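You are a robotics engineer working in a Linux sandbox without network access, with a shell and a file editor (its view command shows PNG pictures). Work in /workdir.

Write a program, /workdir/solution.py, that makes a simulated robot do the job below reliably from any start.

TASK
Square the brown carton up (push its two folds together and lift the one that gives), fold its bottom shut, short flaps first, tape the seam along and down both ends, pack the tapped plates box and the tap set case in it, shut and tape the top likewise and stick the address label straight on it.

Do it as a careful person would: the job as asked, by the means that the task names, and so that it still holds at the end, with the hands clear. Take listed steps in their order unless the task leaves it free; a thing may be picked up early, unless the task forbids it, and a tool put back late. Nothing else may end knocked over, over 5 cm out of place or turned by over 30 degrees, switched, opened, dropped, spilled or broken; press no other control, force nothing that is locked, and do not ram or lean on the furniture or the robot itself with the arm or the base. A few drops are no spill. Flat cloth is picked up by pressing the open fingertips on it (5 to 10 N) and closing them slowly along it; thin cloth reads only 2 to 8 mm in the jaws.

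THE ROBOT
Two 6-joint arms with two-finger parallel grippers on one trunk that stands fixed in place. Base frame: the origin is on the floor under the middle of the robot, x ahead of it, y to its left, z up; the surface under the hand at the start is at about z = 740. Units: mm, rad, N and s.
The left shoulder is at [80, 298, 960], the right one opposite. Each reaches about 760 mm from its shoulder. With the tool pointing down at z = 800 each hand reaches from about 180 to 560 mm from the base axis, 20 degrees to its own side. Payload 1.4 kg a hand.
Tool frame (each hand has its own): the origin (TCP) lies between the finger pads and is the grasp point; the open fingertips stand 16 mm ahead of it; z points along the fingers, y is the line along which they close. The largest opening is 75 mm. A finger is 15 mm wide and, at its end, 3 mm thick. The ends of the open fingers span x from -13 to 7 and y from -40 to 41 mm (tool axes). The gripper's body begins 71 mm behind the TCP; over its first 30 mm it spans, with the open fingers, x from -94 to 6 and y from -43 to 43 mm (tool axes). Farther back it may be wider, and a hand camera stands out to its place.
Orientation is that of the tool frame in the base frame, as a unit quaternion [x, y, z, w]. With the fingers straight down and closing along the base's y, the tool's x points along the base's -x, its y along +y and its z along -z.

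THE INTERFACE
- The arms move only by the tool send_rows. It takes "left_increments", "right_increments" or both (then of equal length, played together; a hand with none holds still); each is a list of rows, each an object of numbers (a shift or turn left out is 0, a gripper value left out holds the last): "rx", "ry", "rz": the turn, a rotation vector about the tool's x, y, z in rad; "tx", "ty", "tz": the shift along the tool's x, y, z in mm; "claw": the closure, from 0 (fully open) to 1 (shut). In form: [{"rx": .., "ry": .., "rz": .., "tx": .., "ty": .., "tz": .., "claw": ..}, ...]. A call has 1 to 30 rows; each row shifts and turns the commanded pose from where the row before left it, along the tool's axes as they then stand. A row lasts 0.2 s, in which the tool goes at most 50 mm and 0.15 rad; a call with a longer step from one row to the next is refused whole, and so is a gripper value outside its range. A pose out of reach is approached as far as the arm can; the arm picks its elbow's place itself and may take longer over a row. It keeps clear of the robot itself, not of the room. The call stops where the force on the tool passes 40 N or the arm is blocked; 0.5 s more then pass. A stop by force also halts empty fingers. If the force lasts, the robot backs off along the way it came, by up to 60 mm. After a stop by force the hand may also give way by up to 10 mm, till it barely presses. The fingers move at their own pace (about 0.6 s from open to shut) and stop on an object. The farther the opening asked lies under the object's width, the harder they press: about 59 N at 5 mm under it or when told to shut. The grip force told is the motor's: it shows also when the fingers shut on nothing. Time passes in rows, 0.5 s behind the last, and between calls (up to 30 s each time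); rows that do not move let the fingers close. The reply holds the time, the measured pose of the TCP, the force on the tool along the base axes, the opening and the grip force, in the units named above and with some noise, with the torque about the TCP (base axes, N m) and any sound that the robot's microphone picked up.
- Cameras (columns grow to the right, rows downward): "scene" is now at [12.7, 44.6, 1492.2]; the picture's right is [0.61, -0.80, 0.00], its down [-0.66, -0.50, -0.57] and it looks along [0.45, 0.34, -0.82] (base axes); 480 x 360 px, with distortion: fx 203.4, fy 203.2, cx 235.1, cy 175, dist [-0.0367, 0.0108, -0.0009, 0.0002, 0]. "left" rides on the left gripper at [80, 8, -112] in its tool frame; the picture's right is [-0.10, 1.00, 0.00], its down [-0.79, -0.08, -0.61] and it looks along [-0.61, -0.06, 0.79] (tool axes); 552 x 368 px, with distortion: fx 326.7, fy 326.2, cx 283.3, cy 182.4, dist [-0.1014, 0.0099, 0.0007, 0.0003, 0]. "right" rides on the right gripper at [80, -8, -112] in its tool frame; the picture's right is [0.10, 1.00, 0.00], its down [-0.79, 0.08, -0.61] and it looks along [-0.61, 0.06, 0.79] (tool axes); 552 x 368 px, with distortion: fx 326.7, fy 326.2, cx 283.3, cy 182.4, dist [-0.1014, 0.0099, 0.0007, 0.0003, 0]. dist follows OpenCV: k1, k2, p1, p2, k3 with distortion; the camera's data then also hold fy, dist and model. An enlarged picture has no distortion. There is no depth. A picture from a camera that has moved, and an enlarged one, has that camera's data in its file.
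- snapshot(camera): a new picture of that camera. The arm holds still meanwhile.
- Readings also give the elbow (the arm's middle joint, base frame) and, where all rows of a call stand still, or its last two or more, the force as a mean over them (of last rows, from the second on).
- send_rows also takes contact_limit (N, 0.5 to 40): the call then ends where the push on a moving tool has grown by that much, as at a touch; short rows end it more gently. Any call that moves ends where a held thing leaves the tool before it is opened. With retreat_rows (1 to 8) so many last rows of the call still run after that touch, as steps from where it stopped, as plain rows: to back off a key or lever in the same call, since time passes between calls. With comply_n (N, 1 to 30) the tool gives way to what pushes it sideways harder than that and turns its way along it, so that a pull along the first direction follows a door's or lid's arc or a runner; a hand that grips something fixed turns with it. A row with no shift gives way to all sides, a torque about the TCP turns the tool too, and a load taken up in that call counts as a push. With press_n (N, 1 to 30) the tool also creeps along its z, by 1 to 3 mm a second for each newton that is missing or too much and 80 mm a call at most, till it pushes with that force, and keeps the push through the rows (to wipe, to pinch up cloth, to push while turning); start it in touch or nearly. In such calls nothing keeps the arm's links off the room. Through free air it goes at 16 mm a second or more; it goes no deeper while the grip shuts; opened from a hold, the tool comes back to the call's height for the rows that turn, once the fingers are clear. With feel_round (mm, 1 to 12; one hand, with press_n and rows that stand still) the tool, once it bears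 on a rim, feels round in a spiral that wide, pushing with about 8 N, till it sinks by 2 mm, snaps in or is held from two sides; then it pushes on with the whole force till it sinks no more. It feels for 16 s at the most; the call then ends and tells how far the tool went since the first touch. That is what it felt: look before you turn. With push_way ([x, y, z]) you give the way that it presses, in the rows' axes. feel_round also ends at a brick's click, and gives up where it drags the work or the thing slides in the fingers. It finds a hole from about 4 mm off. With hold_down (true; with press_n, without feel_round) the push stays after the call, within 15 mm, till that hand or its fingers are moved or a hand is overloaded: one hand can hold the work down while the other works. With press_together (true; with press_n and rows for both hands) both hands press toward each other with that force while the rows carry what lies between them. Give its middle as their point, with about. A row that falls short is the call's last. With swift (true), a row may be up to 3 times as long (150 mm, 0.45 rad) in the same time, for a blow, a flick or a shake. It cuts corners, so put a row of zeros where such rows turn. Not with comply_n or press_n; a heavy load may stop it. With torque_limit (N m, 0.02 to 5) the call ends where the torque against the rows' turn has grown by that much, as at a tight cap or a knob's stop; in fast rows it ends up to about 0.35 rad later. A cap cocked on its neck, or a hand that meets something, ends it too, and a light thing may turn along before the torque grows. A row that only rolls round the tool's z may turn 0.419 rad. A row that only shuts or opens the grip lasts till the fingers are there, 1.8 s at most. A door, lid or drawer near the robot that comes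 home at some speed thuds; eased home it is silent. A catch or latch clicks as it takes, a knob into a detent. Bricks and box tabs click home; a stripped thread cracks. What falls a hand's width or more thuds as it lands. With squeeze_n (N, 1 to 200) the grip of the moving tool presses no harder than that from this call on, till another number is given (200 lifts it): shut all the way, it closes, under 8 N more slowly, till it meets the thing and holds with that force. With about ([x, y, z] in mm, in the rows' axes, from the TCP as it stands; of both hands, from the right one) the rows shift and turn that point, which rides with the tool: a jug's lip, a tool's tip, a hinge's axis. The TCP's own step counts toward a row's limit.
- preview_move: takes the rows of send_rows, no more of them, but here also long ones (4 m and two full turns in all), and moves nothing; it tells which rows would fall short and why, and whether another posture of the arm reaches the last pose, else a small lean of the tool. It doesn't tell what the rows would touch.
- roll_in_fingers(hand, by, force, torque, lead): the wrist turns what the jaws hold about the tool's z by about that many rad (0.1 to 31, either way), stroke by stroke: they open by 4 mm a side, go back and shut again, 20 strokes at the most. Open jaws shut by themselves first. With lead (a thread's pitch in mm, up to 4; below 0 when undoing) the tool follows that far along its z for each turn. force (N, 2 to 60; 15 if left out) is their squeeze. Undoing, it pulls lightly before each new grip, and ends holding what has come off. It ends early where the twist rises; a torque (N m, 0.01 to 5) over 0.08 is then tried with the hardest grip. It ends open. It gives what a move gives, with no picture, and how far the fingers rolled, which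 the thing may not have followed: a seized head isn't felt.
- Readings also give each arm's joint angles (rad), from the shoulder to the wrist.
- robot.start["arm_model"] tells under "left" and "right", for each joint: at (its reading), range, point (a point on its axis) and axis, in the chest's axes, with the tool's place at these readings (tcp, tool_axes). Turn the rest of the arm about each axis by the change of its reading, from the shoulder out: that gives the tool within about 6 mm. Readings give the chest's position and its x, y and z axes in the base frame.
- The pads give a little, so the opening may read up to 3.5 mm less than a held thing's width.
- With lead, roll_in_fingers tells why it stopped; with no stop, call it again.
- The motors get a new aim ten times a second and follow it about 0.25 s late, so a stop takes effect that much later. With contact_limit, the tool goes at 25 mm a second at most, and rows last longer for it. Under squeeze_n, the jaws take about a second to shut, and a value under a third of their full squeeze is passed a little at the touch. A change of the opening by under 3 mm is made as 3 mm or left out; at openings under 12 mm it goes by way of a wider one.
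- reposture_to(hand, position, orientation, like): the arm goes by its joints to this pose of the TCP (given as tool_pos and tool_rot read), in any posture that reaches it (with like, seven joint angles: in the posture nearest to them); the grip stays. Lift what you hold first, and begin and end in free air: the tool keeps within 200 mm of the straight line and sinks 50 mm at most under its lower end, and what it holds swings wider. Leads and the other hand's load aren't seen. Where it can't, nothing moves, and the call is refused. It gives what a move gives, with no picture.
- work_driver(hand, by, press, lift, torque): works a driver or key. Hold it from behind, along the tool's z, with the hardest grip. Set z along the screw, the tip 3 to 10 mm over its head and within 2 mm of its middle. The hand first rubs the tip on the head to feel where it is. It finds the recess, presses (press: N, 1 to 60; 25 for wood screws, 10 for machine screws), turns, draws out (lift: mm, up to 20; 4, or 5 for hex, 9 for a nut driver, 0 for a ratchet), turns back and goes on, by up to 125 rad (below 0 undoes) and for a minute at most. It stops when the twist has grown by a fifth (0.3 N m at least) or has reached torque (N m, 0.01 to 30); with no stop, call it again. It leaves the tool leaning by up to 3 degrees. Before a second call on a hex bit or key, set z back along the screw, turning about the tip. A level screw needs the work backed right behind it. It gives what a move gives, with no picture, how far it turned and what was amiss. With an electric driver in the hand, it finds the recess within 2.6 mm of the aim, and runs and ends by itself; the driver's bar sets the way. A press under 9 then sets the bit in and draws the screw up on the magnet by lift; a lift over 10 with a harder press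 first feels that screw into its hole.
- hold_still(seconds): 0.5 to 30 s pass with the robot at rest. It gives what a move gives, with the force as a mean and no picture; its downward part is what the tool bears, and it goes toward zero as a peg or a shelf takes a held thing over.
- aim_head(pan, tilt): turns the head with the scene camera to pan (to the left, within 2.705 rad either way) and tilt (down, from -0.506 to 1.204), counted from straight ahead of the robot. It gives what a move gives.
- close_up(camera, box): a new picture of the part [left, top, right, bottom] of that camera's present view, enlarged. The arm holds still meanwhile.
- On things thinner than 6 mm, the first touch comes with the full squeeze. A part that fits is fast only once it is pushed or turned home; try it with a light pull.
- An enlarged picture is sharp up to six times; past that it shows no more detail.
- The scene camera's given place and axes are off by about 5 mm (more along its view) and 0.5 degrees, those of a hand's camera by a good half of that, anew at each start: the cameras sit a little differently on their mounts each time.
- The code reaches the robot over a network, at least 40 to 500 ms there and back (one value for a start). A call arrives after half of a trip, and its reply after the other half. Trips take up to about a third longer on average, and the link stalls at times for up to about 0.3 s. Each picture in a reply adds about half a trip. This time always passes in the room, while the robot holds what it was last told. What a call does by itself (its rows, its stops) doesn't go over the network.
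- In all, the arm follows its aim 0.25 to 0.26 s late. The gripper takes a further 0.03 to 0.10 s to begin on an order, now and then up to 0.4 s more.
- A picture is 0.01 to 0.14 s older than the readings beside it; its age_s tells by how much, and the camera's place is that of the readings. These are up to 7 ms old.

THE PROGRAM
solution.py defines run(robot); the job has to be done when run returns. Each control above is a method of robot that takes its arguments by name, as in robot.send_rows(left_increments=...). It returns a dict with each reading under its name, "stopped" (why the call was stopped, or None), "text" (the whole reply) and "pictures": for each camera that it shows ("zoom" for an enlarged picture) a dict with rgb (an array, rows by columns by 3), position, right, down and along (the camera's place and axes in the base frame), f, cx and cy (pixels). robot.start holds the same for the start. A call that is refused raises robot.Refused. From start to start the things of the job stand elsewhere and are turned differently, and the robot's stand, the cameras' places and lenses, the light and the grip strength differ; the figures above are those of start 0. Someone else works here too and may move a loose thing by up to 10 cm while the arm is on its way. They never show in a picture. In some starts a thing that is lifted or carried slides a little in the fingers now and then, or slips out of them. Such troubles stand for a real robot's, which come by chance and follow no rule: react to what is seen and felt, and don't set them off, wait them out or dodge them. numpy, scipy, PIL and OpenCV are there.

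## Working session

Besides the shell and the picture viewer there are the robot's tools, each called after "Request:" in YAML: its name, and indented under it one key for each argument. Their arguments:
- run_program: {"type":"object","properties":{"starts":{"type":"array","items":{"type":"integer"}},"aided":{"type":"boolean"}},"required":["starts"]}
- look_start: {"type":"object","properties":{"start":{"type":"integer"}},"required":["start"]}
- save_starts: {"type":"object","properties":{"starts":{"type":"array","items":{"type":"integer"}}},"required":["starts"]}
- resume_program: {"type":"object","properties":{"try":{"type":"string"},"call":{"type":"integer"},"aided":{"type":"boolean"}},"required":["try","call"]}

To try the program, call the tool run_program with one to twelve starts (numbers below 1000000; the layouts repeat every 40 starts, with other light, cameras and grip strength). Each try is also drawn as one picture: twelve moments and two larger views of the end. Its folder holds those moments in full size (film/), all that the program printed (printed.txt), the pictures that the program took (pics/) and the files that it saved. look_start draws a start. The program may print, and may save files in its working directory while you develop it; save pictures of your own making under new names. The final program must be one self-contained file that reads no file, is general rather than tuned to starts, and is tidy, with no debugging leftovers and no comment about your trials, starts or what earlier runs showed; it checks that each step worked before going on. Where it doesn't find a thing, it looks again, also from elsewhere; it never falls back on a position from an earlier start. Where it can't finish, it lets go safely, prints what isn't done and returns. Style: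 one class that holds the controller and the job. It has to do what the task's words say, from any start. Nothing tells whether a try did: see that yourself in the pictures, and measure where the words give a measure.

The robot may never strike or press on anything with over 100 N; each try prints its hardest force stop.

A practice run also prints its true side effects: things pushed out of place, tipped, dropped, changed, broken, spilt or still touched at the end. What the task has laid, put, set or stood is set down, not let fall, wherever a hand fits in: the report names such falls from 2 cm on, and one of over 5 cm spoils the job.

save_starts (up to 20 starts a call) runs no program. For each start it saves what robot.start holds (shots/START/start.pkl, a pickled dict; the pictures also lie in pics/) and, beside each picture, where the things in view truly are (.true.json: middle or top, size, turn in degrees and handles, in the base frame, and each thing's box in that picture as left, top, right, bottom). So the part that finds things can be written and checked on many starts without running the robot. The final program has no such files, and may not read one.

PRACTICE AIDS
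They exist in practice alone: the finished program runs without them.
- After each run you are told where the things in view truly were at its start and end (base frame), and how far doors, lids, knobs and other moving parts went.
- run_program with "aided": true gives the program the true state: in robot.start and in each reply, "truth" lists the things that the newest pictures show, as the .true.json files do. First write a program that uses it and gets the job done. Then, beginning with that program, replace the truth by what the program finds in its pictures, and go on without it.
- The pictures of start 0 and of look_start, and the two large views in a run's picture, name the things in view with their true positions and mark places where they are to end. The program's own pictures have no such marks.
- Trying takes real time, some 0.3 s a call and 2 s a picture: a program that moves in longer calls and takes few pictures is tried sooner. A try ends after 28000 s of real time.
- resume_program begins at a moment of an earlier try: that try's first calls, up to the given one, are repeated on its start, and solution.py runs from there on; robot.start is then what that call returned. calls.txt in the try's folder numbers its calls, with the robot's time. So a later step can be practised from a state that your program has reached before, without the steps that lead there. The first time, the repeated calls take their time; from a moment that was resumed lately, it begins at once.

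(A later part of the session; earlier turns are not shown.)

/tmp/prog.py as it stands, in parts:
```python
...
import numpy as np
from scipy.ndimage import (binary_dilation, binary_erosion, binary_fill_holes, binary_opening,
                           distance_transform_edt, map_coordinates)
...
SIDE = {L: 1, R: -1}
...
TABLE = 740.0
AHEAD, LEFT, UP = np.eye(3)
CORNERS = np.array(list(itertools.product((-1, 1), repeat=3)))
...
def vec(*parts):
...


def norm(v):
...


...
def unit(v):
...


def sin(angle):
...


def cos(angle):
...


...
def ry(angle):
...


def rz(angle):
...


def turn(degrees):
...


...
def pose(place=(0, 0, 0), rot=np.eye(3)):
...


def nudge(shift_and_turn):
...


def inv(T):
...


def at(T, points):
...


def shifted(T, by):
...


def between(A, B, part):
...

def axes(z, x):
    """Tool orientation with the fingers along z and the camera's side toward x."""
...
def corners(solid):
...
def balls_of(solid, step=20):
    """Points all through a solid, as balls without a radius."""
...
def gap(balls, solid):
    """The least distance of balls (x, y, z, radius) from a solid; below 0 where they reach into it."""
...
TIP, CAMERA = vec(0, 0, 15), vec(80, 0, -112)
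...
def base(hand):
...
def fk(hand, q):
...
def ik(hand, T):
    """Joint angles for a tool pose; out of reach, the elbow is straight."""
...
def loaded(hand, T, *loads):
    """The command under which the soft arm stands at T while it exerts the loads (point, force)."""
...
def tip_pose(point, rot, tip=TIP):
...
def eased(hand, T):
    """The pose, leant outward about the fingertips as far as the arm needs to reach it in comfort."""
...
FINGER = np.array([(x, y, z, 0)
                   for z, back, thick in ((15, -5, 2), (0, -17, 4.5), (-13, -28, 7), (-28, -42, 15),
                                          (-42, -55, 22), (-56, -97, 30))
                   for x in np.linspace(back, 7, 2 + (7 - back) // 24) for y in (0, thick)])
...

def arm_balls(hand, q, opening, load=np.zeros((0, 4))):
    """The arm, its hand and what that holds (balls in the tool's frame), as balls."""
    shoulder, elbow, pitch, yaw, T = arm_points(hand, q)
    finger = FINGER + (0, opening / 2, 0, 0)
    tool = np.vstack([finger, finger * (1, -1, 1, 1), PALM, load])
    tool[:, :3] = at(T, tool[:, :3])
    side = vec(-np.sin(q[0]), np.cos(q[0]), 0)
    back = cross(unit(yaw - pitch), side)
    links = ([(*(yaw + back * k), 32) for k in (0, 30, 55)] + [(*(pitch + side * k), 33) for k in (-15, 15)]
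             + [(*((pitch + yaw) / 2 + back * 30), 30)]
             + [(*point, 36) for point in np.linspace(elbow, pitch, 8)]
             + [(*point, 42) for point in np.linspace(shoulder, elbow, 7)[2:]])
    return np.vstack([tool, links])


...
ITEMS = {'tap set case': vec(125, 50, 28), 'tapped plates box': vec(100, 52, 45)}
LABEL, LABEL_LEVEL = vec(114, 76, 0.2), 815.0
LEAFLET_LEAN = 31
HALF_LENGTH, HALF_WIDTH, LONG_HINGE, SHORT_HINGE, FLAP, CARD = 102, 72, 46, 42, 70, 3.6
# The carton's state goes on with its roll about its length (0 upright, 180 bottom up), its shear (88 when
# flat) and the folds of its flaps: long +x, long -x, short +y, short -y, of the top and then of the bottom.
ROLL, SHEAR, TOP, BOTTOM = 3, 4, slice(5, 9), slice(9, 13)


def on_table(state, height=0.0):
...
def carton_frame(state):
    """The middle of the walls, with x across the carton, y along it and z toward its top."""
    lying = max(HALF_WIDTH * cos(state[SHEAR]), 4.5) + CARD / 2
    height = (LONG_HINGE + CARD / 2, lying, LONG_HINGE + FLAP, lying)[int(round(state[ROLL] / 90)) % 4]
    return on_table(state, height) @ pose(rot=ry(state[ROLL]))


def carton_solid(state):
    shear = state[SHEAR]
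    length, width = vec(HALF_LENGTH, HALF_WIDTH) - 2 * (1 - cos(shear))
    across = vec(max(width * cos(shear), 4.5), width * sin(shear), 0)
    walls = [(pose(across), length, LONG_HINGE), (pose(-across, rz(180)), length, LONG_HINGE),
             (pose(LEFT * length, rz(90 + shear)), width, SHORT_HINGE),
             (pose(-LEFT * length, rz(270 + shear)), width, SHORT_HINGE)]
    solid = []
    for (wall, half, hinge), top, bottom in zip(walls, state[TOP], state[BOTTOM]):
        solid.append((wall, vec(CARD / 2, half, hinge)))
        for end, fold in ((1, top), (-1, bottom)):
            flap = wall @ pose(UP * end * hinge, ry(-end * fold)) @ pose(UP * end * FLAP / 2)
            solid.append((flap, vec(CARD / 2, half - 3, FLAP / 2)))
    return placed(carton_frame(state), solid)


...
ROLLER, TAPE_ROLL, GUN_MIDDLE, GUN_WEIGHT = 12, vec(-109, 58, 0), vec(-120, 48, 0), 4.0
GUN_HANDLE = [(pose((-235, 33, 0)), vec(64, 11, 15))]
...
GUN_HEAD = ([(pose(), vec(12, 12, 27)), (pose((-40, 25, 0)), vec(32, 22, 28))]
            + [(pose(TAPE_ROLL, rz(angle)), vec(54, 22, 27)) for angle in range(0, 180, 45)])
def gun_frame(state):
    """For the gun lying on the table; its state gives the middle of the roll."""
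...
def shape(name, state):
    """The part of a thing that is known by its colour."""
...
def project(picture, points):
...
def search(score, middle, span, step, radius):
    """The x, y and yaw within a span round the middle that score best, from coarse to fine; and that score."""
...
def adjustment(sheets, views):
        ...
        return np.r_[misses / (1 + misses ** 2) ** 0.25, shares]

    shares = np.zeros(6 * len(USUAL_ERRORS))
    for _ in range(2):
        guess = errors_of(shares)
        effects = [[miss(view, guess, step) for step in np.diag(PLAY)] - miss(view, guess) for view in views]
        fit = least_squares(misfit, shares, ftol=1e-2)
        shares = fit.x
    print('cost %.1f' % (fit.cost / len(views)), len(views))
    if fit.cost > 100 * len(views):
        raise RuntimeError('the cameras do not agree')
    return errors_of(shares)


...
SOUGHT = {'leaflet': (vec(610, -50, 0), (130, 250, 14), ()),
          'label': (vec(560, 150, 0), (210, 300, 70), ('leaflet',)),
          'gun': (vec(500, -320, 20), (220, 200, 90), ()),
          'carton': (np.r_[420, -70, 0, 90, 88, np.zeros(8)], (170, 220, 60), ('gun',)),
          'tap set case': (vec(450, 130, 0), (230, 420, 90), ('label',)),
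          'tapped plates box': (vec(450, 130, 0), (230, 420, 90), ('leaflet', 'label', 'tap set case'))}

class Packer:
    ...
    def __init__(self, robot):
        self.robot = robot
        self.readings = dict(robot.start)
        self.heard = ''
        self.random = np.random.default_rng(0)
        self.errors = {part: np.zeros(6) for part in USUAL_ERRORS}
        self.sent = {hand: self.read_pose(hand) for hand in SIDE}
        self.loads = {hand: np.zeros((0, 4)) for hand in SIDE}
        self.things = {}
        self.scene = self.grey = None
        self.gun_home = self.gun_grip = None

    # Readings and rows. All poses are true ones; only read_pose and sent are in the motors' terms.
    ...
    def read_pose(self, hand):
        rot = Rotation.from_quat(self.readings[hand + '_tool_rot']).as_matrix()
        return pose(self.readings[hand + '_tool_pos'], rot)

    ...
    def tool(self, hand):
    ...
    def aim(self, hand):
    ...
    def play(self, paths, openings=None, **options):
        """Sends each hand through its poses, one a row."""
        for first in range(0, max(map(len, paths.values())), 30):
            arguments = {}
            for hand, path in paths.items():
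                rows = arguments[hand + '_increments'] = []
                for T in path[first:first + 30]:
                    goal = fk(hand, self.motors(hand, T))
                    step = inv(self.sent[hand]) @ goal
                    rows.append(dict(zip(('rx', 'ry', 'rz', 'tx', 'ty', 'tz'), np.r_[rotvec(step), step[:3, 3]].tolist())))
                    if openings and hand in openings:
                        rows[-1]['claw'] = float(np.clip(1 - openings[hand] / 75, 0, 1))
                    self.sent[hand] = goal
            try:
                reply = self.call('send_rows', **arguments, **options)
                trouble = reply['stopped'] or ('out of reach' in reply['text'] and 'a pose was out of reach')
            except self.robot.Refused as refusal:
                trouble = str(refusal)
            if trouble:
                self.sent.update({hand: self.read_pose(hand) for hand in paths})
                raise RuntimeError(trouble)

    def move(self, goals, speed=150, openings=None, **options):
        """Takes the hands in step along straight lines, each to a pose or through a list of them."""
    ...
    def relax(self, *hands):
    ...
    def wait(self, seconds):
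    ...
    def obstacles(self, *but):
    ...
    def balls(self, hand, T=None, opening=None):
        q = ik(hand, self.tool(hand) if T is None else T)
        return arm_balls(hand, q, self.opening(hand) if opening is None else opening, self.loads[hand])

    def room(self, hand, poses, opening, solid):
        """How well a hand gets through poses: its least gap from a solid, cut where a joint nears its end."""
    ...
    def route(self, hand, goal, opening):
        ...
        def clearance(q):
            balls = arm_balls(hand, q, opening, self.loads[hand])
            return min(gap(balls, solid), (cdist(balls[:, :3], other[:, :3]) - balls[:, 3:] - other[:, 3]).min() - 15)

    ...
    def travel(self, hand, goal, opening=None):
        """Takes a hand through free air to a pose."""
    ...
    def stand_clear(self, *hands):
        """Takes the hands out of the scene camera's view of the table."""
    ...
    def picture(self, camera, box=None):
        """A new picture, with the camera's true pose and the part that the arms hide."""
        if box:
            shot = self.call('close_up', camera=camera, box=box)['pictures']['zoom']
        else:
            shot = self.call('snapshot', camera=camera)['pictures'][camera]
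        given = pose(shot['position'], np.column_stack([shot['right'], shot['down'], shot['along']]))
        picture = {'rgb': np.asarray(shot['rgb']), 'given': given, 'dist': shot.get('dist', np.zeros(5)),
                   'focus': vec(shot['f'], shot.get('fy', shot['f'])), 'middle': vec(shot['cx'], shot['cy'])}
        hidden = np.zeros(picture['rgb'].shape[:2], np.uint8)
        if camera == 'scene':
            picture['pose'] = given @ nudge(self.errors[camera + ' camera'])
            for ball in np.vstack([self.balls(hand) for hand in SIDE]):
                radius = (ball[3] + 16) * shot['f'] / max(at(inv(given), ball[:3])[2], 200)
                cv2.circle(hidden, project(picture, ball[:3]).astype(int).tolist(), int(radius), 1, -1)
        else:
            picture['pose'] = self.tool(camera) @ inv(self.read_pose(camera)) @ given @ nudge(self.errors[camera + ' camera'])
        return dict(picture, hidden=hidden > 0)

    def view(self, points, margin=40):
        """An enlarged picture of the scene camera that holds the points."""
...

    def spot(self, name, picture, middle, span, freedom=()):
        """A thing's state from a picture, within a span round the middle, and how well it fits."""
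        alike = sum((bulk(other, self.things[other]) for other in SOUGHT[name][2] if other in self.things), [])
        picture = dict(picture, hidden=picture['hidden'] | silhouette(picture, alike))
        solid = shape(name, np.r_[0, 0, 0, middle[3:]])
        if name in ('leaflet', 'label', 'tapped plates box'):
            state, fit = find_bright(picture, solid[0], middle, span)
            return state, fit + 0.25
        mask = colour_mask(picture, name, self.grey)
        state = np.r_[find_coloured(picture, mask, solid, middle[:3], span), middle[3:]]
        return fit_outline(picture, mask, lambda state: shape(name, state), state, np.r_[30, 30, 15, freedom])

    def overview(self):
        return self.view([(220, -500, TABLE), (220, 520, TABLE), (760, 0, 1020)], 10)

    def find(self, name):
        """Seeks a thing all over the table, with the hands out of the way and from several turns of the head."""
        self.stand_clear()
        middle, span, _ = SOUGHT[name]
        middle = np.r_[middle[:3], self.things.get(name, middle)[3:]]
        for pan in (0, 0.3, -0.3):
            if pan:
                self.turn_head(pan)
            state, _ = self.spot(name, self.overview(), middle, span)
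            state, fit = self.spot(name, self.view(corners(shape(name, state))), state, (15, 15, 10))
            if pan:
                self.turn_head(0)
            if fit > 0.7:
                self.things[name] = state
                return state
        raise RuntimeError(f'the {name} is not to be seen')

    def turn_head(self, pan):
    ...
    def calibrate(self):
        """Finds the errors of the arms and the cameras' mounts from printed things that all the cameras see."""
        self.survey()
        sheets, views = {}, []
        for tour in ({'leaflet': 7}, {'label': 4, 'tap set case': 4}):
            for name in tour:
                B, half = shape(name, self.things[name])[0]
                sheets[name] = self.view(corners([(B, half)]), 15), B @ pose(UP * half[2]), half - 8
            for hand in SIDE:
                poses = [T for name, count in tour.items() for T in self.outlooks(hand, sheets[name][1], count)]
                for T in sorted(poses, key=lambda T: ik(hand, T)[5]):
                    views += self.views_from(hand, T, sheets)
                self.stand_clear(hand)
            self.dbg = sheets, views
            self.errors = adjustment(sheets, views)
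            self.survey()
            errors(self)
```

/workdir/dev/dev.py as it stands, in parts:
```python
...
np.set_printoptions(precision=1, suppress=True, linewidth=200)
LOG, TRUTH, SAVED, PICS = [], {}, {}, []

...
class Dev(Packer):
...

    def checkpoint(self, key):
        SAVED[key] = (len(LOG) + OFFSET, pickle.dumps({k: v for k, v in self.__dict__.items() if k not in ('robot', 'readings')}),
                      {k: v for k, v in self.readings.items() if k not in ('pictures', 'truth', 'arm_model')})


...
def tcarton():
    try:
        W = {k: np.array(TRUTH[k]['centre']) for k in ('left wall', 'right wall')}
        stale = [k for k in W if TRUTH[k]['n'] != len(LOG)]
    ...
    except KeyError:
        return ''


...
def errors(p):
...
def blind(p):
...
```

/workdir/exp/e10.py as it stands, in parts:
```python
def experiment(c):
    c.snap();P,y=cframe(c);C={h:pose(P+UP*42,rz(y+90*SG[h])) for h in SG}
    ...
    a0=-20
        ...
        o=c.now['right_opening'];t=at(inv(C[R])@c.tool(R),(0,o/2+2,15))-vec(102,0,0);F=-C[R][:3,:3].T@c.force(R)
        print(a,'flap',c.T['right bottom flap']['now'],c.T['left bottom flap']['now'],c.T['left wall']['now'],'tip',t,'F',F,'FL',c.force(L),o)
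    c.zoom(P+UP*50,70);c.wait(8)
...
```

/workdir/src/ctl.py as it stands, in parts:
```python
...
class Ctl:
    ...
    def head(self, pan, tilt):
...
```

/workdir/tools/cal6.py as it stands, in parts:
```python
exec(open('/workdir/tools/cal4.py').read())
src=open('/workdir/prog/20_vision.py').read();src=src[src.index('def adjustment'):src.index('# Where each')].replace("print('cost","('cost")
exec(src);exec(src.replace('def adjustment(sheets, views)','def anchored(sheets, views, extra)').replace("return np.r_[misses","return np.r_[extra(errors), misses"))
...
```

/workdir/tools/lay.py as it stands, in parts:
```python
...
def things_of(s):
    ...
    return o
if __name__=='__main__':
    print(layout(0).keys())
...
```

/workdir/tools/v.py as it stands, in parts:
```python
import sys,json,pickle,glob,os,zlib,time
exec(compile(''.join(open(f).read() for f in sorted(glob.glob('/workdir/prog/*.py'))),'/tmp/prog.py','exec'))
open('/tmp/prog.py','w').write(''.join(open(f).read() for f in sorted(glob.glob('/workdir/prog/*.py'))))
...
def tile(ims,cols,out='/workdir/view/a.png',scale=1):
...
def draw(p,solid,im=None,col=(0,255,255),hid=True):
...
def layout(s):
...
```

View /workdir/view/a.png

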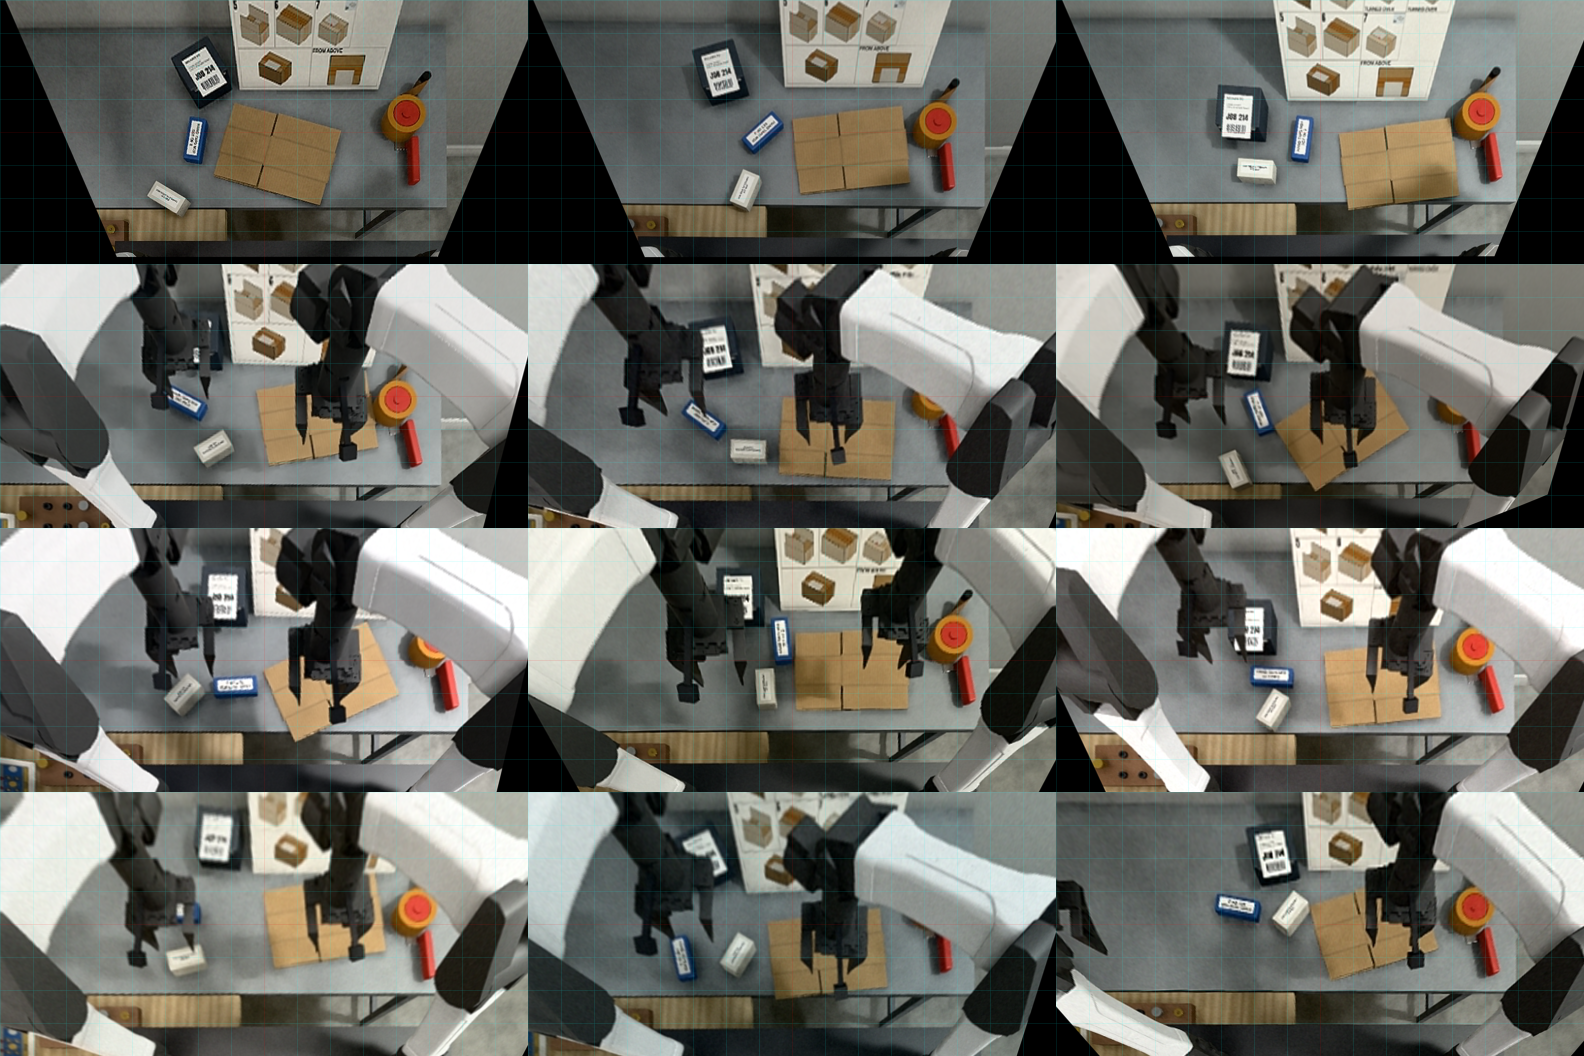

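```bash
cd /workdir && python3 - <<'EOF'
import re
def sub(f,a,b):
    s=open(f).read();assert a in s,(f,a);open(f,'w').write(s.replace(a,b))
g='prog/10_geometry.py'
sub(g,'''# The carton's state goes on with its roll about its length (0 upright, 180 bottom up), its shear (88 when
# flat) and the folds of its flaps: long +x, long -x, short +y, short -y, of the top and then of the bottom.
ROLL, SHEAR, TOP, BOTTOM = 3, 4, slice(5, 9), slice(9, 13)
''','''# The carton's state goes on with its roll about its length (0 standing), its shear (88 when flat) and
# the folds of the flaps at the end that is up when it stands, and at the other.
ROLL, SHEAR, UPPER, LOWER = 3, 4, slice(5, 9), slice(9, 13)
FAR_LONG, NEAR_LONG, LEFT_SHORT, RIGHT_SHORT = range(4)


def form(roll=0, shear=0, upper=0, lower=0):
    return np.r_[roll, shear, np.ones(4) * upper, np.ones(4) * lower]
''')
sub(g,'''y along it and z toward its top."""
    lying = max(HALF_WIDTH * cos(state[SHEAR]), 4.5) + CARD / 2
    height = (LONG_HINGE + CARD / 2, lying, LONG_HINGE + FLAP, lying)[int(round(state[ROLL] / 90)) % 4]
    return on_table(state, height) @ pose(rot=ry(state[ROLL]))
''','''y along it and z toward its upper end."""
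    lying = max(HALF_WIDTH * cos(state[SHEAR]), 4.5) + CARD / 2
    standing = LONG_HINGE + max(FLAP * cos(state[LOWER][0]), CARD / 2)
    return on_table(state, lying if state[ROLL] else standing) @ pose(rot=ry(state[ROLL]))


def hinge(state, flap):
    """The middle of an upper flap's crease, with x out of the carton."""
    middle = (HALF_WIDTH, 0, LONG_HINGE) if flap in (FAR_LONG, NEAR_LONG) else (HALF_LENGTH, 0, SHORT_HINGE)
    return carton_frame(state) @ pose(rot=rz((0, 180, 90, 270)[flap])) @ pose(middle)
''')
sub(g,'''    for (wall, half, hinge), top, bottom in zip(walls, state[TOP], state[BOTTOM]):
        solid.append((wall, vec(CARD / 2, half, hinge)))
        for end, fold in ((1, top), (-1, bottom)):
            flap = wall @ pose(UP * end * hinge,''','''    for (wall, half, height), upper, lower in zip(walls, state[UPPER], state[LOWER]):
        solid.append((wall, vec(CARD / 2, half, height)))
        for end, fold in ((1, upper), (-1, lower)):
            flap = wall @ pose(UP * end * height,''')
v='prog/20_vision.py'
sub(v,"np.r_[420, -70, 0, 90, 88, np.zeros(8)], (170, 220, 60)","np.r_[420, -70, 15, form(90, 88)], (170, 220, 85)")
sub(v,"    print('cost %.1f' % (fit.cost / len(views)), len(views))\n    if fit.cost > 100 *","    if fit.cost > 40 *")
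sub(v,"(vec(450, 130, 0), (230, 420, 90), ('label',))","(vec(450, 160, 0), (230, 460, 90), ('label',))")
sub(v,"(vec(450, 130, 0), (230, 420, 90), ('leaflet'","(vec(450, 160, 0), (230, 460, 90), ('leaflet'")
l='prog/40_look.py'
sub(l,"            self.dbg = sheets, views\n","")
sub(l,"            errors(self)\n","")
sub(l,"""given @ nudge(self.errors[camera + ' camera'])
        return""","""given @ nudge(self.errors[camera + ' camera'])
            for finger in np.split(self.balls(camera)[:2 * len(FINGER), :3], 2):
                outline = project(picture, finger[:, None] + 3 * CORNERS).reshape(-1, 2)
                cv2.fillConvexPoly(hidden, cv2.convexHull(np.int32(outline)), 1)
        return""")
sub(l,'''    def find(self, name):
        """Seeks a thing all over the table, with the hands out of the way and from several turns of the head."""
        self.stand_clear()
        middle, span, _ = SOUGHT[name]
        middle = np.r_[middle[:3], self.things.get(name, middle)[3:]]
        for pan in (0, 0.3, -0.3):
            if pan:
                self.turn_head(pan)
            state, _ = self.spot(name, self.overview(), middle, span)
            state, fit = self.spot(name, self.view(corners(shape(name, state))), state, (15, 15, 10))
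            if pan:
                self.turn_head(0)
            if fit > 0.7:
                self.things[name] = state
                return state
        raise RuntimeError(f'the {name} is not to be seen')
''','''    def find(self, name, forms=None, freedom=()):
        """Seeks a thing all over the table, with the hands out of the way and from several turns of the head."""
        self.stand_clear()
        middle, span, _ = SOUGHT[name]
        for pan in (0, 0.3, -0.3):
            if pan:
                self.turn_head(pan)
            overview, found = self.overview(), []
            for rest in forms or [self.things.get(name, middle)[3:]]:
                state, _ = self.spot(name, overview, np.r_[middle[:3], rest], span)
                found.append(self.spot(name, self.view(corners(shape(name, state))), state, (15, 15, 10), freedom))
            if pan:
                self.turn_head(0)
            state, fit = max(found, key=lambda pair: pair[1])
            if fit > 0.7:
                self.things[name] = state
                return state
        raise RuntimeError(f'the {name} is not to be seen')

    def still_there(self, name, camera='scene'):
        """Whether a thing is where it was last seen. A hand's camera also sharpens that place."""
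        before = self.things[name]
        picture = self.view(corners(shape(name, before))) if camera == 'scene' else self.picture(camera)
        state, fit = self.spot(name, picture, before, (12, 12, 8))
        if fit < 0.75 or norm((state - before)[:3] * (1, 1, 1.5)) > 10:
            return False
        if camera != 'scene':
            self.things[name] = state
        return True

    def approach(self, name, plan, opening, camera='scene'):
        """Takes hands to the poses that a plan gives for a thing's state, and anew if it is moved meanwhile."""
        for _ in range(4):
            for hand, T in plan(self.things[name]).items():
                self.travel(hand, eased(hand, T), opening)
            before = self.things[name]
            if self.still_there(name, camera):
                return self.things[name]
            self.find(name)
        raise RuntimeError(f'the {name} does not stay where it is seen')
''')
m='prog/30_motion.py'
sub(m,"        self.loads = {hand: np.zeros((0, 4)) for hand in SIDE}\n        self.things = {}\n","        self.things = {}  # the state of each thing that stands on the table\n        self.held = {}  # for a hand, the name of what it holds and the tool's pose in that thing's frame\n")
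sub(m,"        self.gun_home = self.gun_grip = None\n","        self.gun_home = None\n")
sub(m,"""        return arm_balls(hand, q, self.opening(hand) if opening is None else opening, self.loads[hand])
""","""        balls = arm_balls(hand, q, self.opening(hand) if opening is None else opening)
        return np.vstack([balls, self.load(hand, q)])

    def load(self, hand, q):
        if hand not in self.held:
            return np.zeros((0, 4))
        name, grip = self.held[hand]
        return np.pad(at(fk(hand, q) @ inv(grip), LOADS[name]), ((0, 0), (0, 1)))
""")
sub(m,"balls = arm_balls(hand, q, opening, self.loads[hand])","balls = np.vstack([arm_balls(hand, q, opening), self.load(hand, q)])")
sub(g,'''def arm_balls(hand, q, opening, load=np.zeros((0, 4))):
    """The arm, its hand and what that holds (balls in the tool's frame), as balls."""''','''def arm_balls(hand, q, opening):
    """The arm and its hand as balls, the fingers first."""''')
sub(g,"PALM, load])","PALM])")
open(g,'a').write('''

def frame(name, state):
    return gun_frame(state) if name == 'gun' else shape(name, state)[0][0]


LOADS = {name: balls_of(solid, 30)[:, :3] for name, solid in [
    ('gun', GUN_HANDLE + GUN_HEAD), ('label', [(pose(), LABEL / 2)]),
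    *((name, [(pose(), size / 2)]) for name, size in ITEMS.items())]}
''')
EOF
cat > prog/15_poses.py <<'EOF'


# How the hands meet the things

WORK_SPOT = vec(400, -35, 57)  # where each hand reaches two flaps and the gun runs from end to end
GRIP_WIDTH = {'gun': 22, **{name: size[1] for name, size in ITEMS.items()}}


def item_grip(name, end, offset, pitch=0):
    """The tool's pose in an item's frame, off its middle and pitched toward the camera's side."""
    height = ITEMS[name][2]
    point = vec(offset, 0, height / 2 - min(height / 2 - 1, 20))
    return pose(rot=rz(end)) @ tip_pose(point, axes((-sin(pitch), 0, -cos(pitch)), AHEAD))


def fold_holds(state, angle=0, radius=125, back=0, height=0):
    """Shut fingertips at the lying carton's folds: the left one a stop, the right one raising its wall."""
    C = on_table(state, height) @ pose((-15, (HALF_WIDTH - 2) * sin(state[SHEAR]), 0))
    point = vec(0, -HALF_LENGTH - radius * cos(angle), 1 + radius * sin(angle))
    return {L: C @ tip_pose(vec(0, HALF_LENGTH + back, 2), axes((0, -sin(52), -cos(52)), -AHEAD)),
            R: eased(R, C @ tip_pose(point, axes((0, 0.15, -1), -AHEAD)))}


def wall_pinch(point, yaw, spare=0, force=0):
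    """Shut fingertips on both end walls, so that the carton hangs freely from the line between them."""
    poses = {}
    for hand, side in SIDE.items():
        inward = rz(yaw) @ LEFT * -side
        tip = point - inward * (HALF_LENGTH + 4 + spare)
        rot = rz(yaw * (0.7 if yaw * side > 0 else 0.2)) @ axes((0, -side * sin(50), -cos(50)), -AHEAD)
        corner = vec(6 * np.clip(rot[:, 0] @ inward * 10, -1, 1), 0, 15)
        poses[hand] = loaded(hand, eased(hand, tip_pose(tip, rot, corner)), (tip, inward * force))
    return poses


def across_hinge(hand, H, tilt, lean):
    """Orientation of fingers that close across a hinge, tilted outward and leant back toward their arm."""
    along = H[:3, 1] * np.sign(H[:3, 1] @ (H[:3, 3] - base(hand)))
    return axes((-H[:3, 0] * sin(tilt) - UP * cos(tilt)) * cos(lean) + along * sin(lean), -along)


def on_flap(H, angle):
    """The point of a flap's outer face that is pushed, and the way of the push."""
    flap = H @ pose(rot=ry(-angle))
    return at(flap, (CARD / 2, 0, np.interp(angle, (40, 90), (55, 45)))), -flap[:3, 0]


def inner_tip(rot, outward, opening):
    return vec(0, -np.sign(rot[:, 1] @ outward) * (opening / 2 + 2), 15)


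def together(poses):
    return {hand: [pair[hand] for pair in poses] for hand in poses[0]}
EOF
cat > prog/50_handling.py <<'EOF'

    # Picking and placing

    def pick(self, hand, name, grips):
        """Lifts a thing by the handiest of some grips."""
        width = GRIP_WIDTH[name]
        opening = min(width + 30, 72)

        def handiest(state):
            return max(grips, key=lambda grip: self.grip_room(hand, name, state, grip))

        def above(state):
            return {hand: shifted(frame(name, state) @ handiest(state) @ pose((30, 0, 0)), UP * 80)}

        for _ in range(3):
            grip = handiest(self.approach(name, above, 75, hand))
            F = frame(name, self.things[name])
            self.move({hand: [shifted(F @ grip, UP * 45), F @ grip]}, 90, {hand: opening})
            if abs(self.grip(hand, 0, 200 if name == 'gun' else 22) - width + 1) < 4:
                self.held[hand] = name, grip
                del self.things[name]
                self.move({hand: self.holding(hand, shifted(F, UP * 50))}, 90)
                return
            self.grip(hand, opening)
            self.move({hand: shifted(F @ grip, UP * 60)})
            self.find(name)
        raise RuntimeError(f'the {name} cannot be gripped')

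    def grip_room(self, hand, name, state, grip):
        T = frame(name, state) @ grip
        return min(self.room(hand, [T, shifted(T, UP * 55)], GRIP_WIDTH[name] + 20, self.obstacles(name)), 16)

    def holding(self, hand, F, force=(0, 0, 0)):
        """The command that puts the frame of what a hand holds at F, pushing there with a force."""
        name, grip = self.held[hand]
        weight = (at(F, GUN_MIDDLE), UP * GUN_WEIGHT) if name == 'gun' else (F[:3, 3], UP * ITEM_WEIGHT)
        return loaded(hand, F @ grip, weight, (F[:3, 3], vec(*force)))

    def put(self, hand, state):
        """Sets what a hand holds down on the table."""
        name = self.held[hand][0]
        F = frame(name, state)
        self.travel(hand, self.holding(hand, shifted(F, UP * 50)))
        self.move({hand: self.holding(hand, shifted(F, UP * 10))}, 90)
        self.move({hand: F @ self.held[hand][1]}, 30)
        self.grip(hand, GRIP_WIDTH[name] + 20)
        del self.held[hand]
        self.things[name] = state
        self.move({hand: shifted(self.aim(hand), UP * 55)})

    def park(self, name, zone):
        """Sets an item down at the left, clear of a zone of balls."""
        self.pick(L, name, [item_grip(name, end, offset, pitch) for offset in (0, 20, -20)
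                            for pitch in (0, 15, -15, 30) for end in (0, 180)])
        others = self.obstacles()

        def merit(state):
            solid = shape(name, state)
            return min(gap(zone, solid) - 30, gap(balls_of(solid), others) - 30,
                       self.grip_room(L, name, state, self.held[L][1])) - abs(state[1]) / 200

        self.put(L, max((vec(x, y, yaw) for y in range(300, 541, 40) for x in (360, 400, 440) for yaw in (0, 180)),
                        key=merit))
EOF
cat > prog/60_carton.py <<'EOF'

    # Squaring the carton

    def squaring_zone(self, state):
        """Balls where the carton and the hands will be while it is squared at a place."""
        overfolded = np.r_[at(on_table(state), LEFT * 120)[:2], state[2], form(90, -45)]
        holds = fold_holds(state, radius=158, back=15)
        return np.vstack([balls_of(carton_solid(state) + carton_solid(overfolded), 40)]
                         + [arm_balls(hand, ik(hand, T), 0) for hand, T in holds.items()])

    def squaring_room(self, state):
        slack = min(self.slack(hand, T) for angle in (0, 130) for hand, T in fold_holds(state, angle).items())
        return min(gap(self.squaring_zone(state), self.obstacles('carton', *ITEMS)), 6 * slack, state[0] - 350, 30)

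    def make_room(self):
        """Parks the items that are in the way and slides the flat carton to where it can be squared."""
        work = balls_of([(on_table(WORK_SPOT), vec(120, 150, 20))], 30)
        for _ in range(8):
            for name in ('carton', 'gun', *ITEMS):
                self.find(name)
            spot = state = self.things['carton']
            if self.squaring_room(state) < 14:
                spot = max((np.r_[x, y, state[2:]] for x in range(365, 470, 15) for y in range(-180, 21, 20)),
                           key=lambda spot: self.squaring_room(spot) - norm(spot - state) / 25)
            zone = np.vstack([work, self.squaring_zone(spot), balls_of(carton_solid((spot + state) / 2), 30)])
            in_the_way = [name for name in ITEMS if gap(zone, shape(name, self.things[name])) < 18]
            if in_the_way:
                self.park(in_the_way[-1], zone)
            elif norm(spot - state) > 12:
                self.slide(spot)
            else:
                return
        raise RuntimeError('there is no room to square the carton')

    def slide(self, spot):
        def press(state, side):
            return on_table(state) @ tip_pose(vec(-20, side, 8), axes(-UP, -AHEAD))

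        def ease(choice):
            poses = [shifted(press(state, choice[1]), UP * 40) for state in (self.things['carton'], spot)]
            return self.room(choice[0], poses, 75, self.obstacles('carton')) - abs(choice[1]) / 10

        hand, side = max(itertools.product(SIDE, range(-100, 101, 25)), key=ease)
        state = self.approach('carton', lambda state: {hand: shifted(press(state, side), UP * 40)}, 75)
        A, B = press(state, side), press(np.r_[spot[:2], state[2]], side)
        force = 3 * unit(B[:3, 3] - A[:3, 3]) - 8 * UP
        self.move({hand: loaded(hand, A, (at(A, TIP), -8 * UP))}, 40)
        self.move({hand: [loaded(hand, T, (at(T, TIP), force)) for T in (between(A, B, 0.1), B)]}, 60)
        self.relax(hand)
        self.move({hand: shifted(self.aim(hand), UP * 40)})

    def square(self):
        """Pushes the folds together and raises the right one, so far past square that it springs back to it."""
        self.make_room()
        farthest = 128
        for _ in range(8):
            begin = max(75 - self.things['carton'][SHEAR], 0)
            radius = 125 if begin else 158
            state = self.approach('carton', lambda state: fold_holds(state, begin, radius + 10, 15, 30), 0)
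            self.move(fold_holds(state, begin, radius, 15, -2), 40)
            stop = fold_holds(state)[L]
            stop = loaded(L, stop, (at(stop, TIP), -3 * UP))
            level = 0 if begin else at(self.tool(R), TIP)[2] - TABLE
            way = [(begin, 125)] if begin else [(0, 150), (0, 133), (4, 128), (10, 125)]
            self.move({L: stop, R: [fold_holds(state, *polar, height=level)[R] for polar in way]}, 30)
            angles = np.linspace(way[-1][0], farthest, 20)
            self.move({R: [fold_holds(state, angle)[R] for angle in angles]}, 80)
            self.wait(5)
            print(farthest, tcarton(), level)
            self.move({R: [fold_holds(state, angle)[R] for angle in range(farthest, 55, -8)]}, 100)
            self.move({L: fold_holds(state, back=35, height=30)[L], R: fold_holds(state, 50, 170)[R]})
            shear = self.find('carton', [form(90, 88), form(90, 40), form(90, 0)], (0, 30))[SHEAR]
            print(self.things['carton'], tcarton())
            if shear < 3.5:
                return
            if shear < 30:
                farthest += int(np.clip(shear * 0.7, 2, 10))
        raise RuntimeError('the carton does not come square')

    # Turning the carton

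    def hang(self, point, force, goal, level):
        """Lifts the carton by a point (across, height) of its end walls till it hangs free, and sets it down at a
        place with that point at a level."""
        def pinched(state):
            return at(on_table(state), (point[0], 0, point[1]))

        state = self.approach('carton', lambda state: wall_pinch(pinched(state), state[2], 35), 0)
        start, end = np.r_[pinched(state), state[2]], vec(*goal[:2], TABLE + level - 4, goal[2])
        offsets = at(inv(on_table(state)), corners(carton_solid(state)))[..., ::2] - point
        height = TABLE + 15 + (norm(offsets).max() if point[0] else point[1])
        raised, over = (vec(*place[:2], height, place[3]) for place in (start, end))
        self.move(wall_pinch(start[:3], start[3], 5), 80)
        for a, b, speed in ((start, start, 25), (start, raised, 35), (raised, over, 60), (over, end, 35)):
            self.move(together([wall_pinch(p[:3], p[3], 0, force) for p in np.linspace(a, b, 8)]), speed)
            self.wait(1)
            print(' ', tcarton(), [(at(self.aim(h), TIP) - at(self.tool(h), TIP)) @ rz(b[3]) for h in SIDE])
        self.move(wall_pinch(end[:3], end[3], 30), 50)

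    def stand_up(self):
        """Stands the open carton at the work spot with its bottom, which lay toward the robot, up."""
        for _ in range(6):
            state = self.things['carton']
            if state[ROLL]:
                self.hang((-32, 74), 4.5, WORK_SPOT, LONG_HINGE + FLAP + 32)
            elif norm((state[:3] - WORK_SPOT) / (20, 20, 7)) > 1:
                self.hang((0, LONG_HINGE + FLAP + 25), 4.5, WORK_SPOT, LONG_HINGE + FLAP + 25)
            else:
                return
            self.find('carton', [form(), form(90)], (0, 10))
            print(self.things['carton'], tcarton())
        raise RuntimeError('the carton does not stand up')
EOF
cat > exp/d3.py <<'EOF'
def experiment(p):
    p.turn_head(0)
    p.make_room();p.checkpoint(2);errors(p)
    p.square();p.checkpoint(3)
    p.stand_up();p.checkpoint(4)
    blind(p)
EOF
sed -i "s/^LABEL, LABEL_LEVEL/ITEM_WEIGHT = 1.5\nLABEL, LABEL_LEVEL/" prog/10_geometry.py
python3 - <<'EOF'
s=open('/workdir/dev/dev.py').read()
s=s.replace("    def checkpoint(self, key):","""    def spot(self, name, picture, middle, span, freedom=()):
        state, fit = super().spot(name, picture, middle, span, freedom)
        for q in PICS[::-1]:
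            if q['rgb'] is picture['rgb']:
                q.setdefault('spots', []).append((name, state, fit, middle, span, freedom));break
        self.last_spot = state, fit
        return state, fit

    def still_there(self, name, camera='scene'):
        before = self.things[name]
        ok = super().still_there(name, camera)
        d = (self.last_spot[0] - before)[:3]
        if VERBOSE or not ok or norm(d) > 5 or self.last_spot[1] < .85: print('  there?', name[:6], camera, ok, d, '%.2f' % self.last_spot[1], 'pic', len(PICS) - 1)
        return ok

    def checkpoint(self, key):""").replace("LOG, TRUTH,","VERBOSE = 1\nLOG, TRUTH,",1)
open('/workdir/dev/dev.py','w').write(s)
EOF
cat >> tools/v.py <<'EOF'
def spots(P,cols=4,scale=.6):
    ims=[]
    for q in P:
        im=draw(q,None)
        for name,state,fit,*_ in q.get('spots',[]): draw(q,shape(name,state),im);cv2.putText(im,'%s %.2f'%(q['n'],fit),(5,25),0,.8,(255,0,0),2)
        ims.append(im)
    tile(ims,cols,scale=scale)
EOF
cat > tools/mock.py <<'EOF'
"""Kinematic stand-in: runs the steps without physics or vision; reports slack and clearance per move."""
exec(open('/workdir/tools/lay.py').read().split("if __name__")[0])
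import traceback
tcarton=lambda:''
class Bot:
    class Refused(Exception): pass
class Mock(Packer):
    def __init__(self,things,quiet=False):
        b=Bot();b.start={}
        for h in SIDE:
            T=fk(h,vec(0.75*SIDE[h],-0.05,1.75,1.2,0,0));b.start.update({h+'_tool_pos':T[:3,3],h+'_tool_rot':Rotation.from_matrix(T[:3,:3]).as_quat(),h+'_opening':75})
        super().__init__(b);self.things=dict(things);self.worst={};self.next=None
    def call(self,control,**a):
        who=[f for f in traceback.extract_stack() if f.filename=='/tmp/prog.py' and f.name not in('play','move','travel','grip','push_on','relax')]
        key='%s:%d'%(who[-1].name,who[-1].lineno) if who else ''
        rows={h:a[h+'_increments'] for h in SIDE if h+'_increments' in a}
        assert len({len(r) for r in rows.values()})<2
        for k in range(max(map(len,rows.values()),default=0)):
            for h in rows:
                r=rows[h][k];t=vec(r['tx'],r['ty'],r['tz']);w=vec(r['rx'],r['ry'],r['rz'])
                if norm(t)>50 or norm(w)>.15: raise Bot.Refused('long row '+key)
                T=self.read_pose(h)@pose(t,turn(np.degrees(w)))
                self.readings.update({h+'_tool_pos':T[:3,3],h+'_tool_rot':Rotation.from_matrix(T[:3,:3]).as_quat()})
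                if 'claw' in r: self.readings[h+'_opening']=75*(1-r['claw'])
            A,B=self.balls(L),self.balls(R);hh=(cdist(A[:,:3],B[:,:3])-A[:,3:]-B[:,3]).min()
            for h in rows:
                v=vec(self.slack(h,self.tool(h)),gap(self.balls(h),self.obstacles('carton',*([self.target] if who and who[-1].name in('pick','put') else []))),hh)
                self.worst[key,h]=np.minimum(self.worst.get((key,h),v),v)
        self.heard+='rip snap'
        return {'stopped':None,'text':''}
    target=None
    def pick(self,hand,name,*a):
        self.target=name;return super().pick(hand,name,*a)
    def grip(self,hand,o,squeeze=200):
        super().grip(hand,o,squeeze)
        if o==0: self.readings[hand+'_opening']={'pick':GRIP_WIDTH.get(self.target)}.get(traceback.extract_stack()[-2].name,2.5)
        return self.opening(hand)
    def still_there(self,*a): return True
    def find(self,name,forms=None,freedom=()):
        self.stand_clear()
        if traceback.extract_stack()[-2].name=='square' and forms:
            k=self.things[name];self.things[name]=np.r_[at(on_table(k),LEFT*70)[:2],k[2],form(90)]
        return self.things[name]
    def slide(self,spot):
        super().slide(spot);print('slide',(spot-self.things['carton'])[:2],end=' ');self.things['carton']=spot
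    def park(self,name,zone):
        super().park(name,zone);print('park',name[:6],self.things[name],end=' ')
    def hang(self,point,force,goal,level):
        super().hang(point,force,goal,level);k=self.things['carton']
        self.things['carton']=np.r_[goal,k[3:] if not point[0] else form(90,0,90) if not k[ROLL] else form(0,0,0,k[UPPER][0])]
    def report(self,slack=4,room=8,hands=15):
        print();[print('    ',k,v) for k,v in self.worst.items() if (v<(slack,room,hands)).any()]
def mock_things(s):
    t=things_of(s);t.setdefault('carton',np.r_[440,-110,15,form(90,88)]);t.setdefault('gun',vec(500,-410,10))
    t['leaflet']=vec(corners(carton_solid(t['carton']))[...,0].max()+25,-110,0);return t
EOF
cat > /tmp/t.py <<'EOF'
exec(open('/workdir/tools/mock.py').read())
import builtins,io,contextlib
from multiprocessing import Pool
def f(s):
    o=io.StringIO()
    with contextlib.redirect_stdout(o):
        m=Mock(mock_things(s));t=time.process_time();T=layout(s)
        print(s,[T[a]['centre'][0]<T[b]['centre'][0] for a,b in [('left bottom flap','left wall')] if a in T and b in T],end=' ')
        try:
            m.make_room();print('room %.0f'%m.squaring_room(m.things['carton']),end=' ')
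            with contextlib.redirect_stdout(io.StringIO()): m.square();m.stand_up()
        except Exception: print(traceback.format_exc()[-300:])
        print('%.0fs'%(time.process_time()-t),end='');m.report(3,4,15)
    return o.getvalue()
print(''.join(Pool().map(f,range(20))))
EOF
nproc; OMP_NUM_THREADS=1 python3 /tmp/t.py
```

```text
2
0 [True] slide [ -68.  -156.5] room 30 2s
1 [True] park tapped [360. 380.   0.] park tap se [360. 500.   0.] slide [-9.5 96. ] room 30 3s
2 [True] park tapped [360. 460. 180.] park tap se [360. 380.   0.] slide [ 5.5 87. ] room 23 3s
3 [True] park tapped [360. 380.   0.] park tap se [360. 500.   0.] slide [-17.5  89.5] room 30 3s
4 [True] park tap se [440. 380.   0.] slide [26.5 -9. ] room 1 3s
     ('approach:910', 'left') [ 12.9  -6.6 331.9]
     ('stand_clear:826', 'left') [ 10.5   0.9 266.9]
     ('square:1104', 'left') [ 10.6   0.9 327.1]
     ('hang:1126', 'left') [ 15.9  -0.  219.3]
5 [True] park tapped [360. 340.   0.] park tap se [360. 460.   0.] slide [-11.   74.5] room 30 3s
6 [True] park tapped [360. 460.   0.] slide [-27.5 -71. ] room 29 3s
     ('stand_clear:826', 'left') [ -4.7  26.  266.7]
     ('square:1104', 'left') [ -4.7  31.8 327.1]
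7 [True] park tap se [360. 420.   0.] slide [-19.5  38.5] room 30 3s
8 [True] park tapped [360. 300. 180.] park tap se [360. 420.   0.] room 25 2s
9 [True] park tapped [360. 340.   0.] park tap se [360. 460. 180.] room 20 2s
10 [True] park tapped [360. 300.   0.] park tap se [360. 420.   0.] slide [-52.  30.] room 30 3s
     ('pick:992', 'left') [ 12.7   0.3 439. ]
11 [True] park tapped [360. 300.   0.] slide [16.  7.] room 10 3s
     ('approach:910', 'left') [  7.6  -6.5 293.5]
     ('stand_clear:826', 'left') [ 10.5   2.4 266.9]
     ('square:1104', 'left') [ 15.6   2.5 327.7]
     ('hang:1126', 'left') [ 19.4  -1.6 219.3]
12 [True] park tap se [360. 300. 180.] slide [-67.5   2.5] room 30 3s
13 [True] park tapped [360. 340.   0.] park tap se [360. 460. 180.] slide [-51.  42.] room 30 3s
14 [True] park tapped [360. 300.   0.] park tap se [360. 420. 180.] slide [-52.  30.] room 30 3s
15 [True] park tapped [360. 340. 180.] park tap se [360. 460. 180.] slide [-45.5  70. ] room 30 3s
16 [True] park tapped [360. 500.   0.] room 25 2s
17 [True] park tapped [360. 340.   0.] room 25 2s
18 [True] park tapped [360. 300.   0.] room 23 2s
19 [True] park tapped [360. 420. 180.] slide [-32.  20.] room 23 3s
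```

```bash
cd /workdir && cat > tools/ed.py <<'EOF'
import glob
def sub(a,b):
    hits=[f for f in glob.glob('/workdir/prog/*.py')+['/workdir/dev/dev.py'] if a in open(f).read()]
    assert len(hits)==1 and open(hits[0]).read().count(a)==1,(hits,a)
    s=open(hits[0]).read();open(hits[0],'w').write(s.replace(a,b))
def put(code):
    """replace the def of the same name"""
    import re
    code=code.strip('\n')+'\n';head=re.match(r'( *)def (\w+)\(',code);ind=head.group(1)
    pat=re.compile(r'^%sdef %s\(.*?\n(?=\n*(?:^ {0,%d}\S|\Z))'%(ind,head.group(2),len(ind)),re.S|re.M)
    hits=[f for f in glob.glob('/workdir/prog/*.py') if pat.search(open(f).read())];assert len(hits)==1,(hits,head.group(2))
    s=open(hits[0]).read();open(hits[0],'w').write(pat.sub(lambda m:code,s,1))
EOF
cat > show <<'EOF'
#!/usr/bin/env python3
import sys,re,glob
s=''.join(open(f).read() for f in sorted(glob.glob('/workdir/prog/*.py')))
for n in sys.argv[1:]:
    for m in re.finditer(r'^( *)def %s\('%n,s,re.M):
        print(re.compile(r'.*?\n(?=\n*(?:^ {0,%d}\S|\Z))'%len(m.group(1)),re.S|re.M).match(s,m.start()).group(0))
EOF
chmod +x show; python3 - <<'EOF'
exec(open('/workdir/tools/ed.py').read())
sub("""            if self.squaring_room(state) < 14:
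                spot = max((np.r_[x, y, state[2:]] for x in range(365, 470, 15) for y in range(-180, 21, 20)),""",
"""            if self.squaring_room(state) < 14 or abs(state[2] - 4) > 12:
                spot = max((np.r_[x, y, 4, state[3:]] for x in range(380, 470, 15) for y in range(-180, 21, 20)),""")
sub("A, B = press(state, side), press(np.r_[spot[:2], state[2]], side)","A, B = press(state, side), press(spot, side)")
sub("for T in (between(A, B, 0.1), B)]}, 60)","for T in (between(A, B, 0.1), B)]}, 40)")
EOF
./build -r 044_start0 1 exp/d3.py
```

```text
resume 044_start0 145
```

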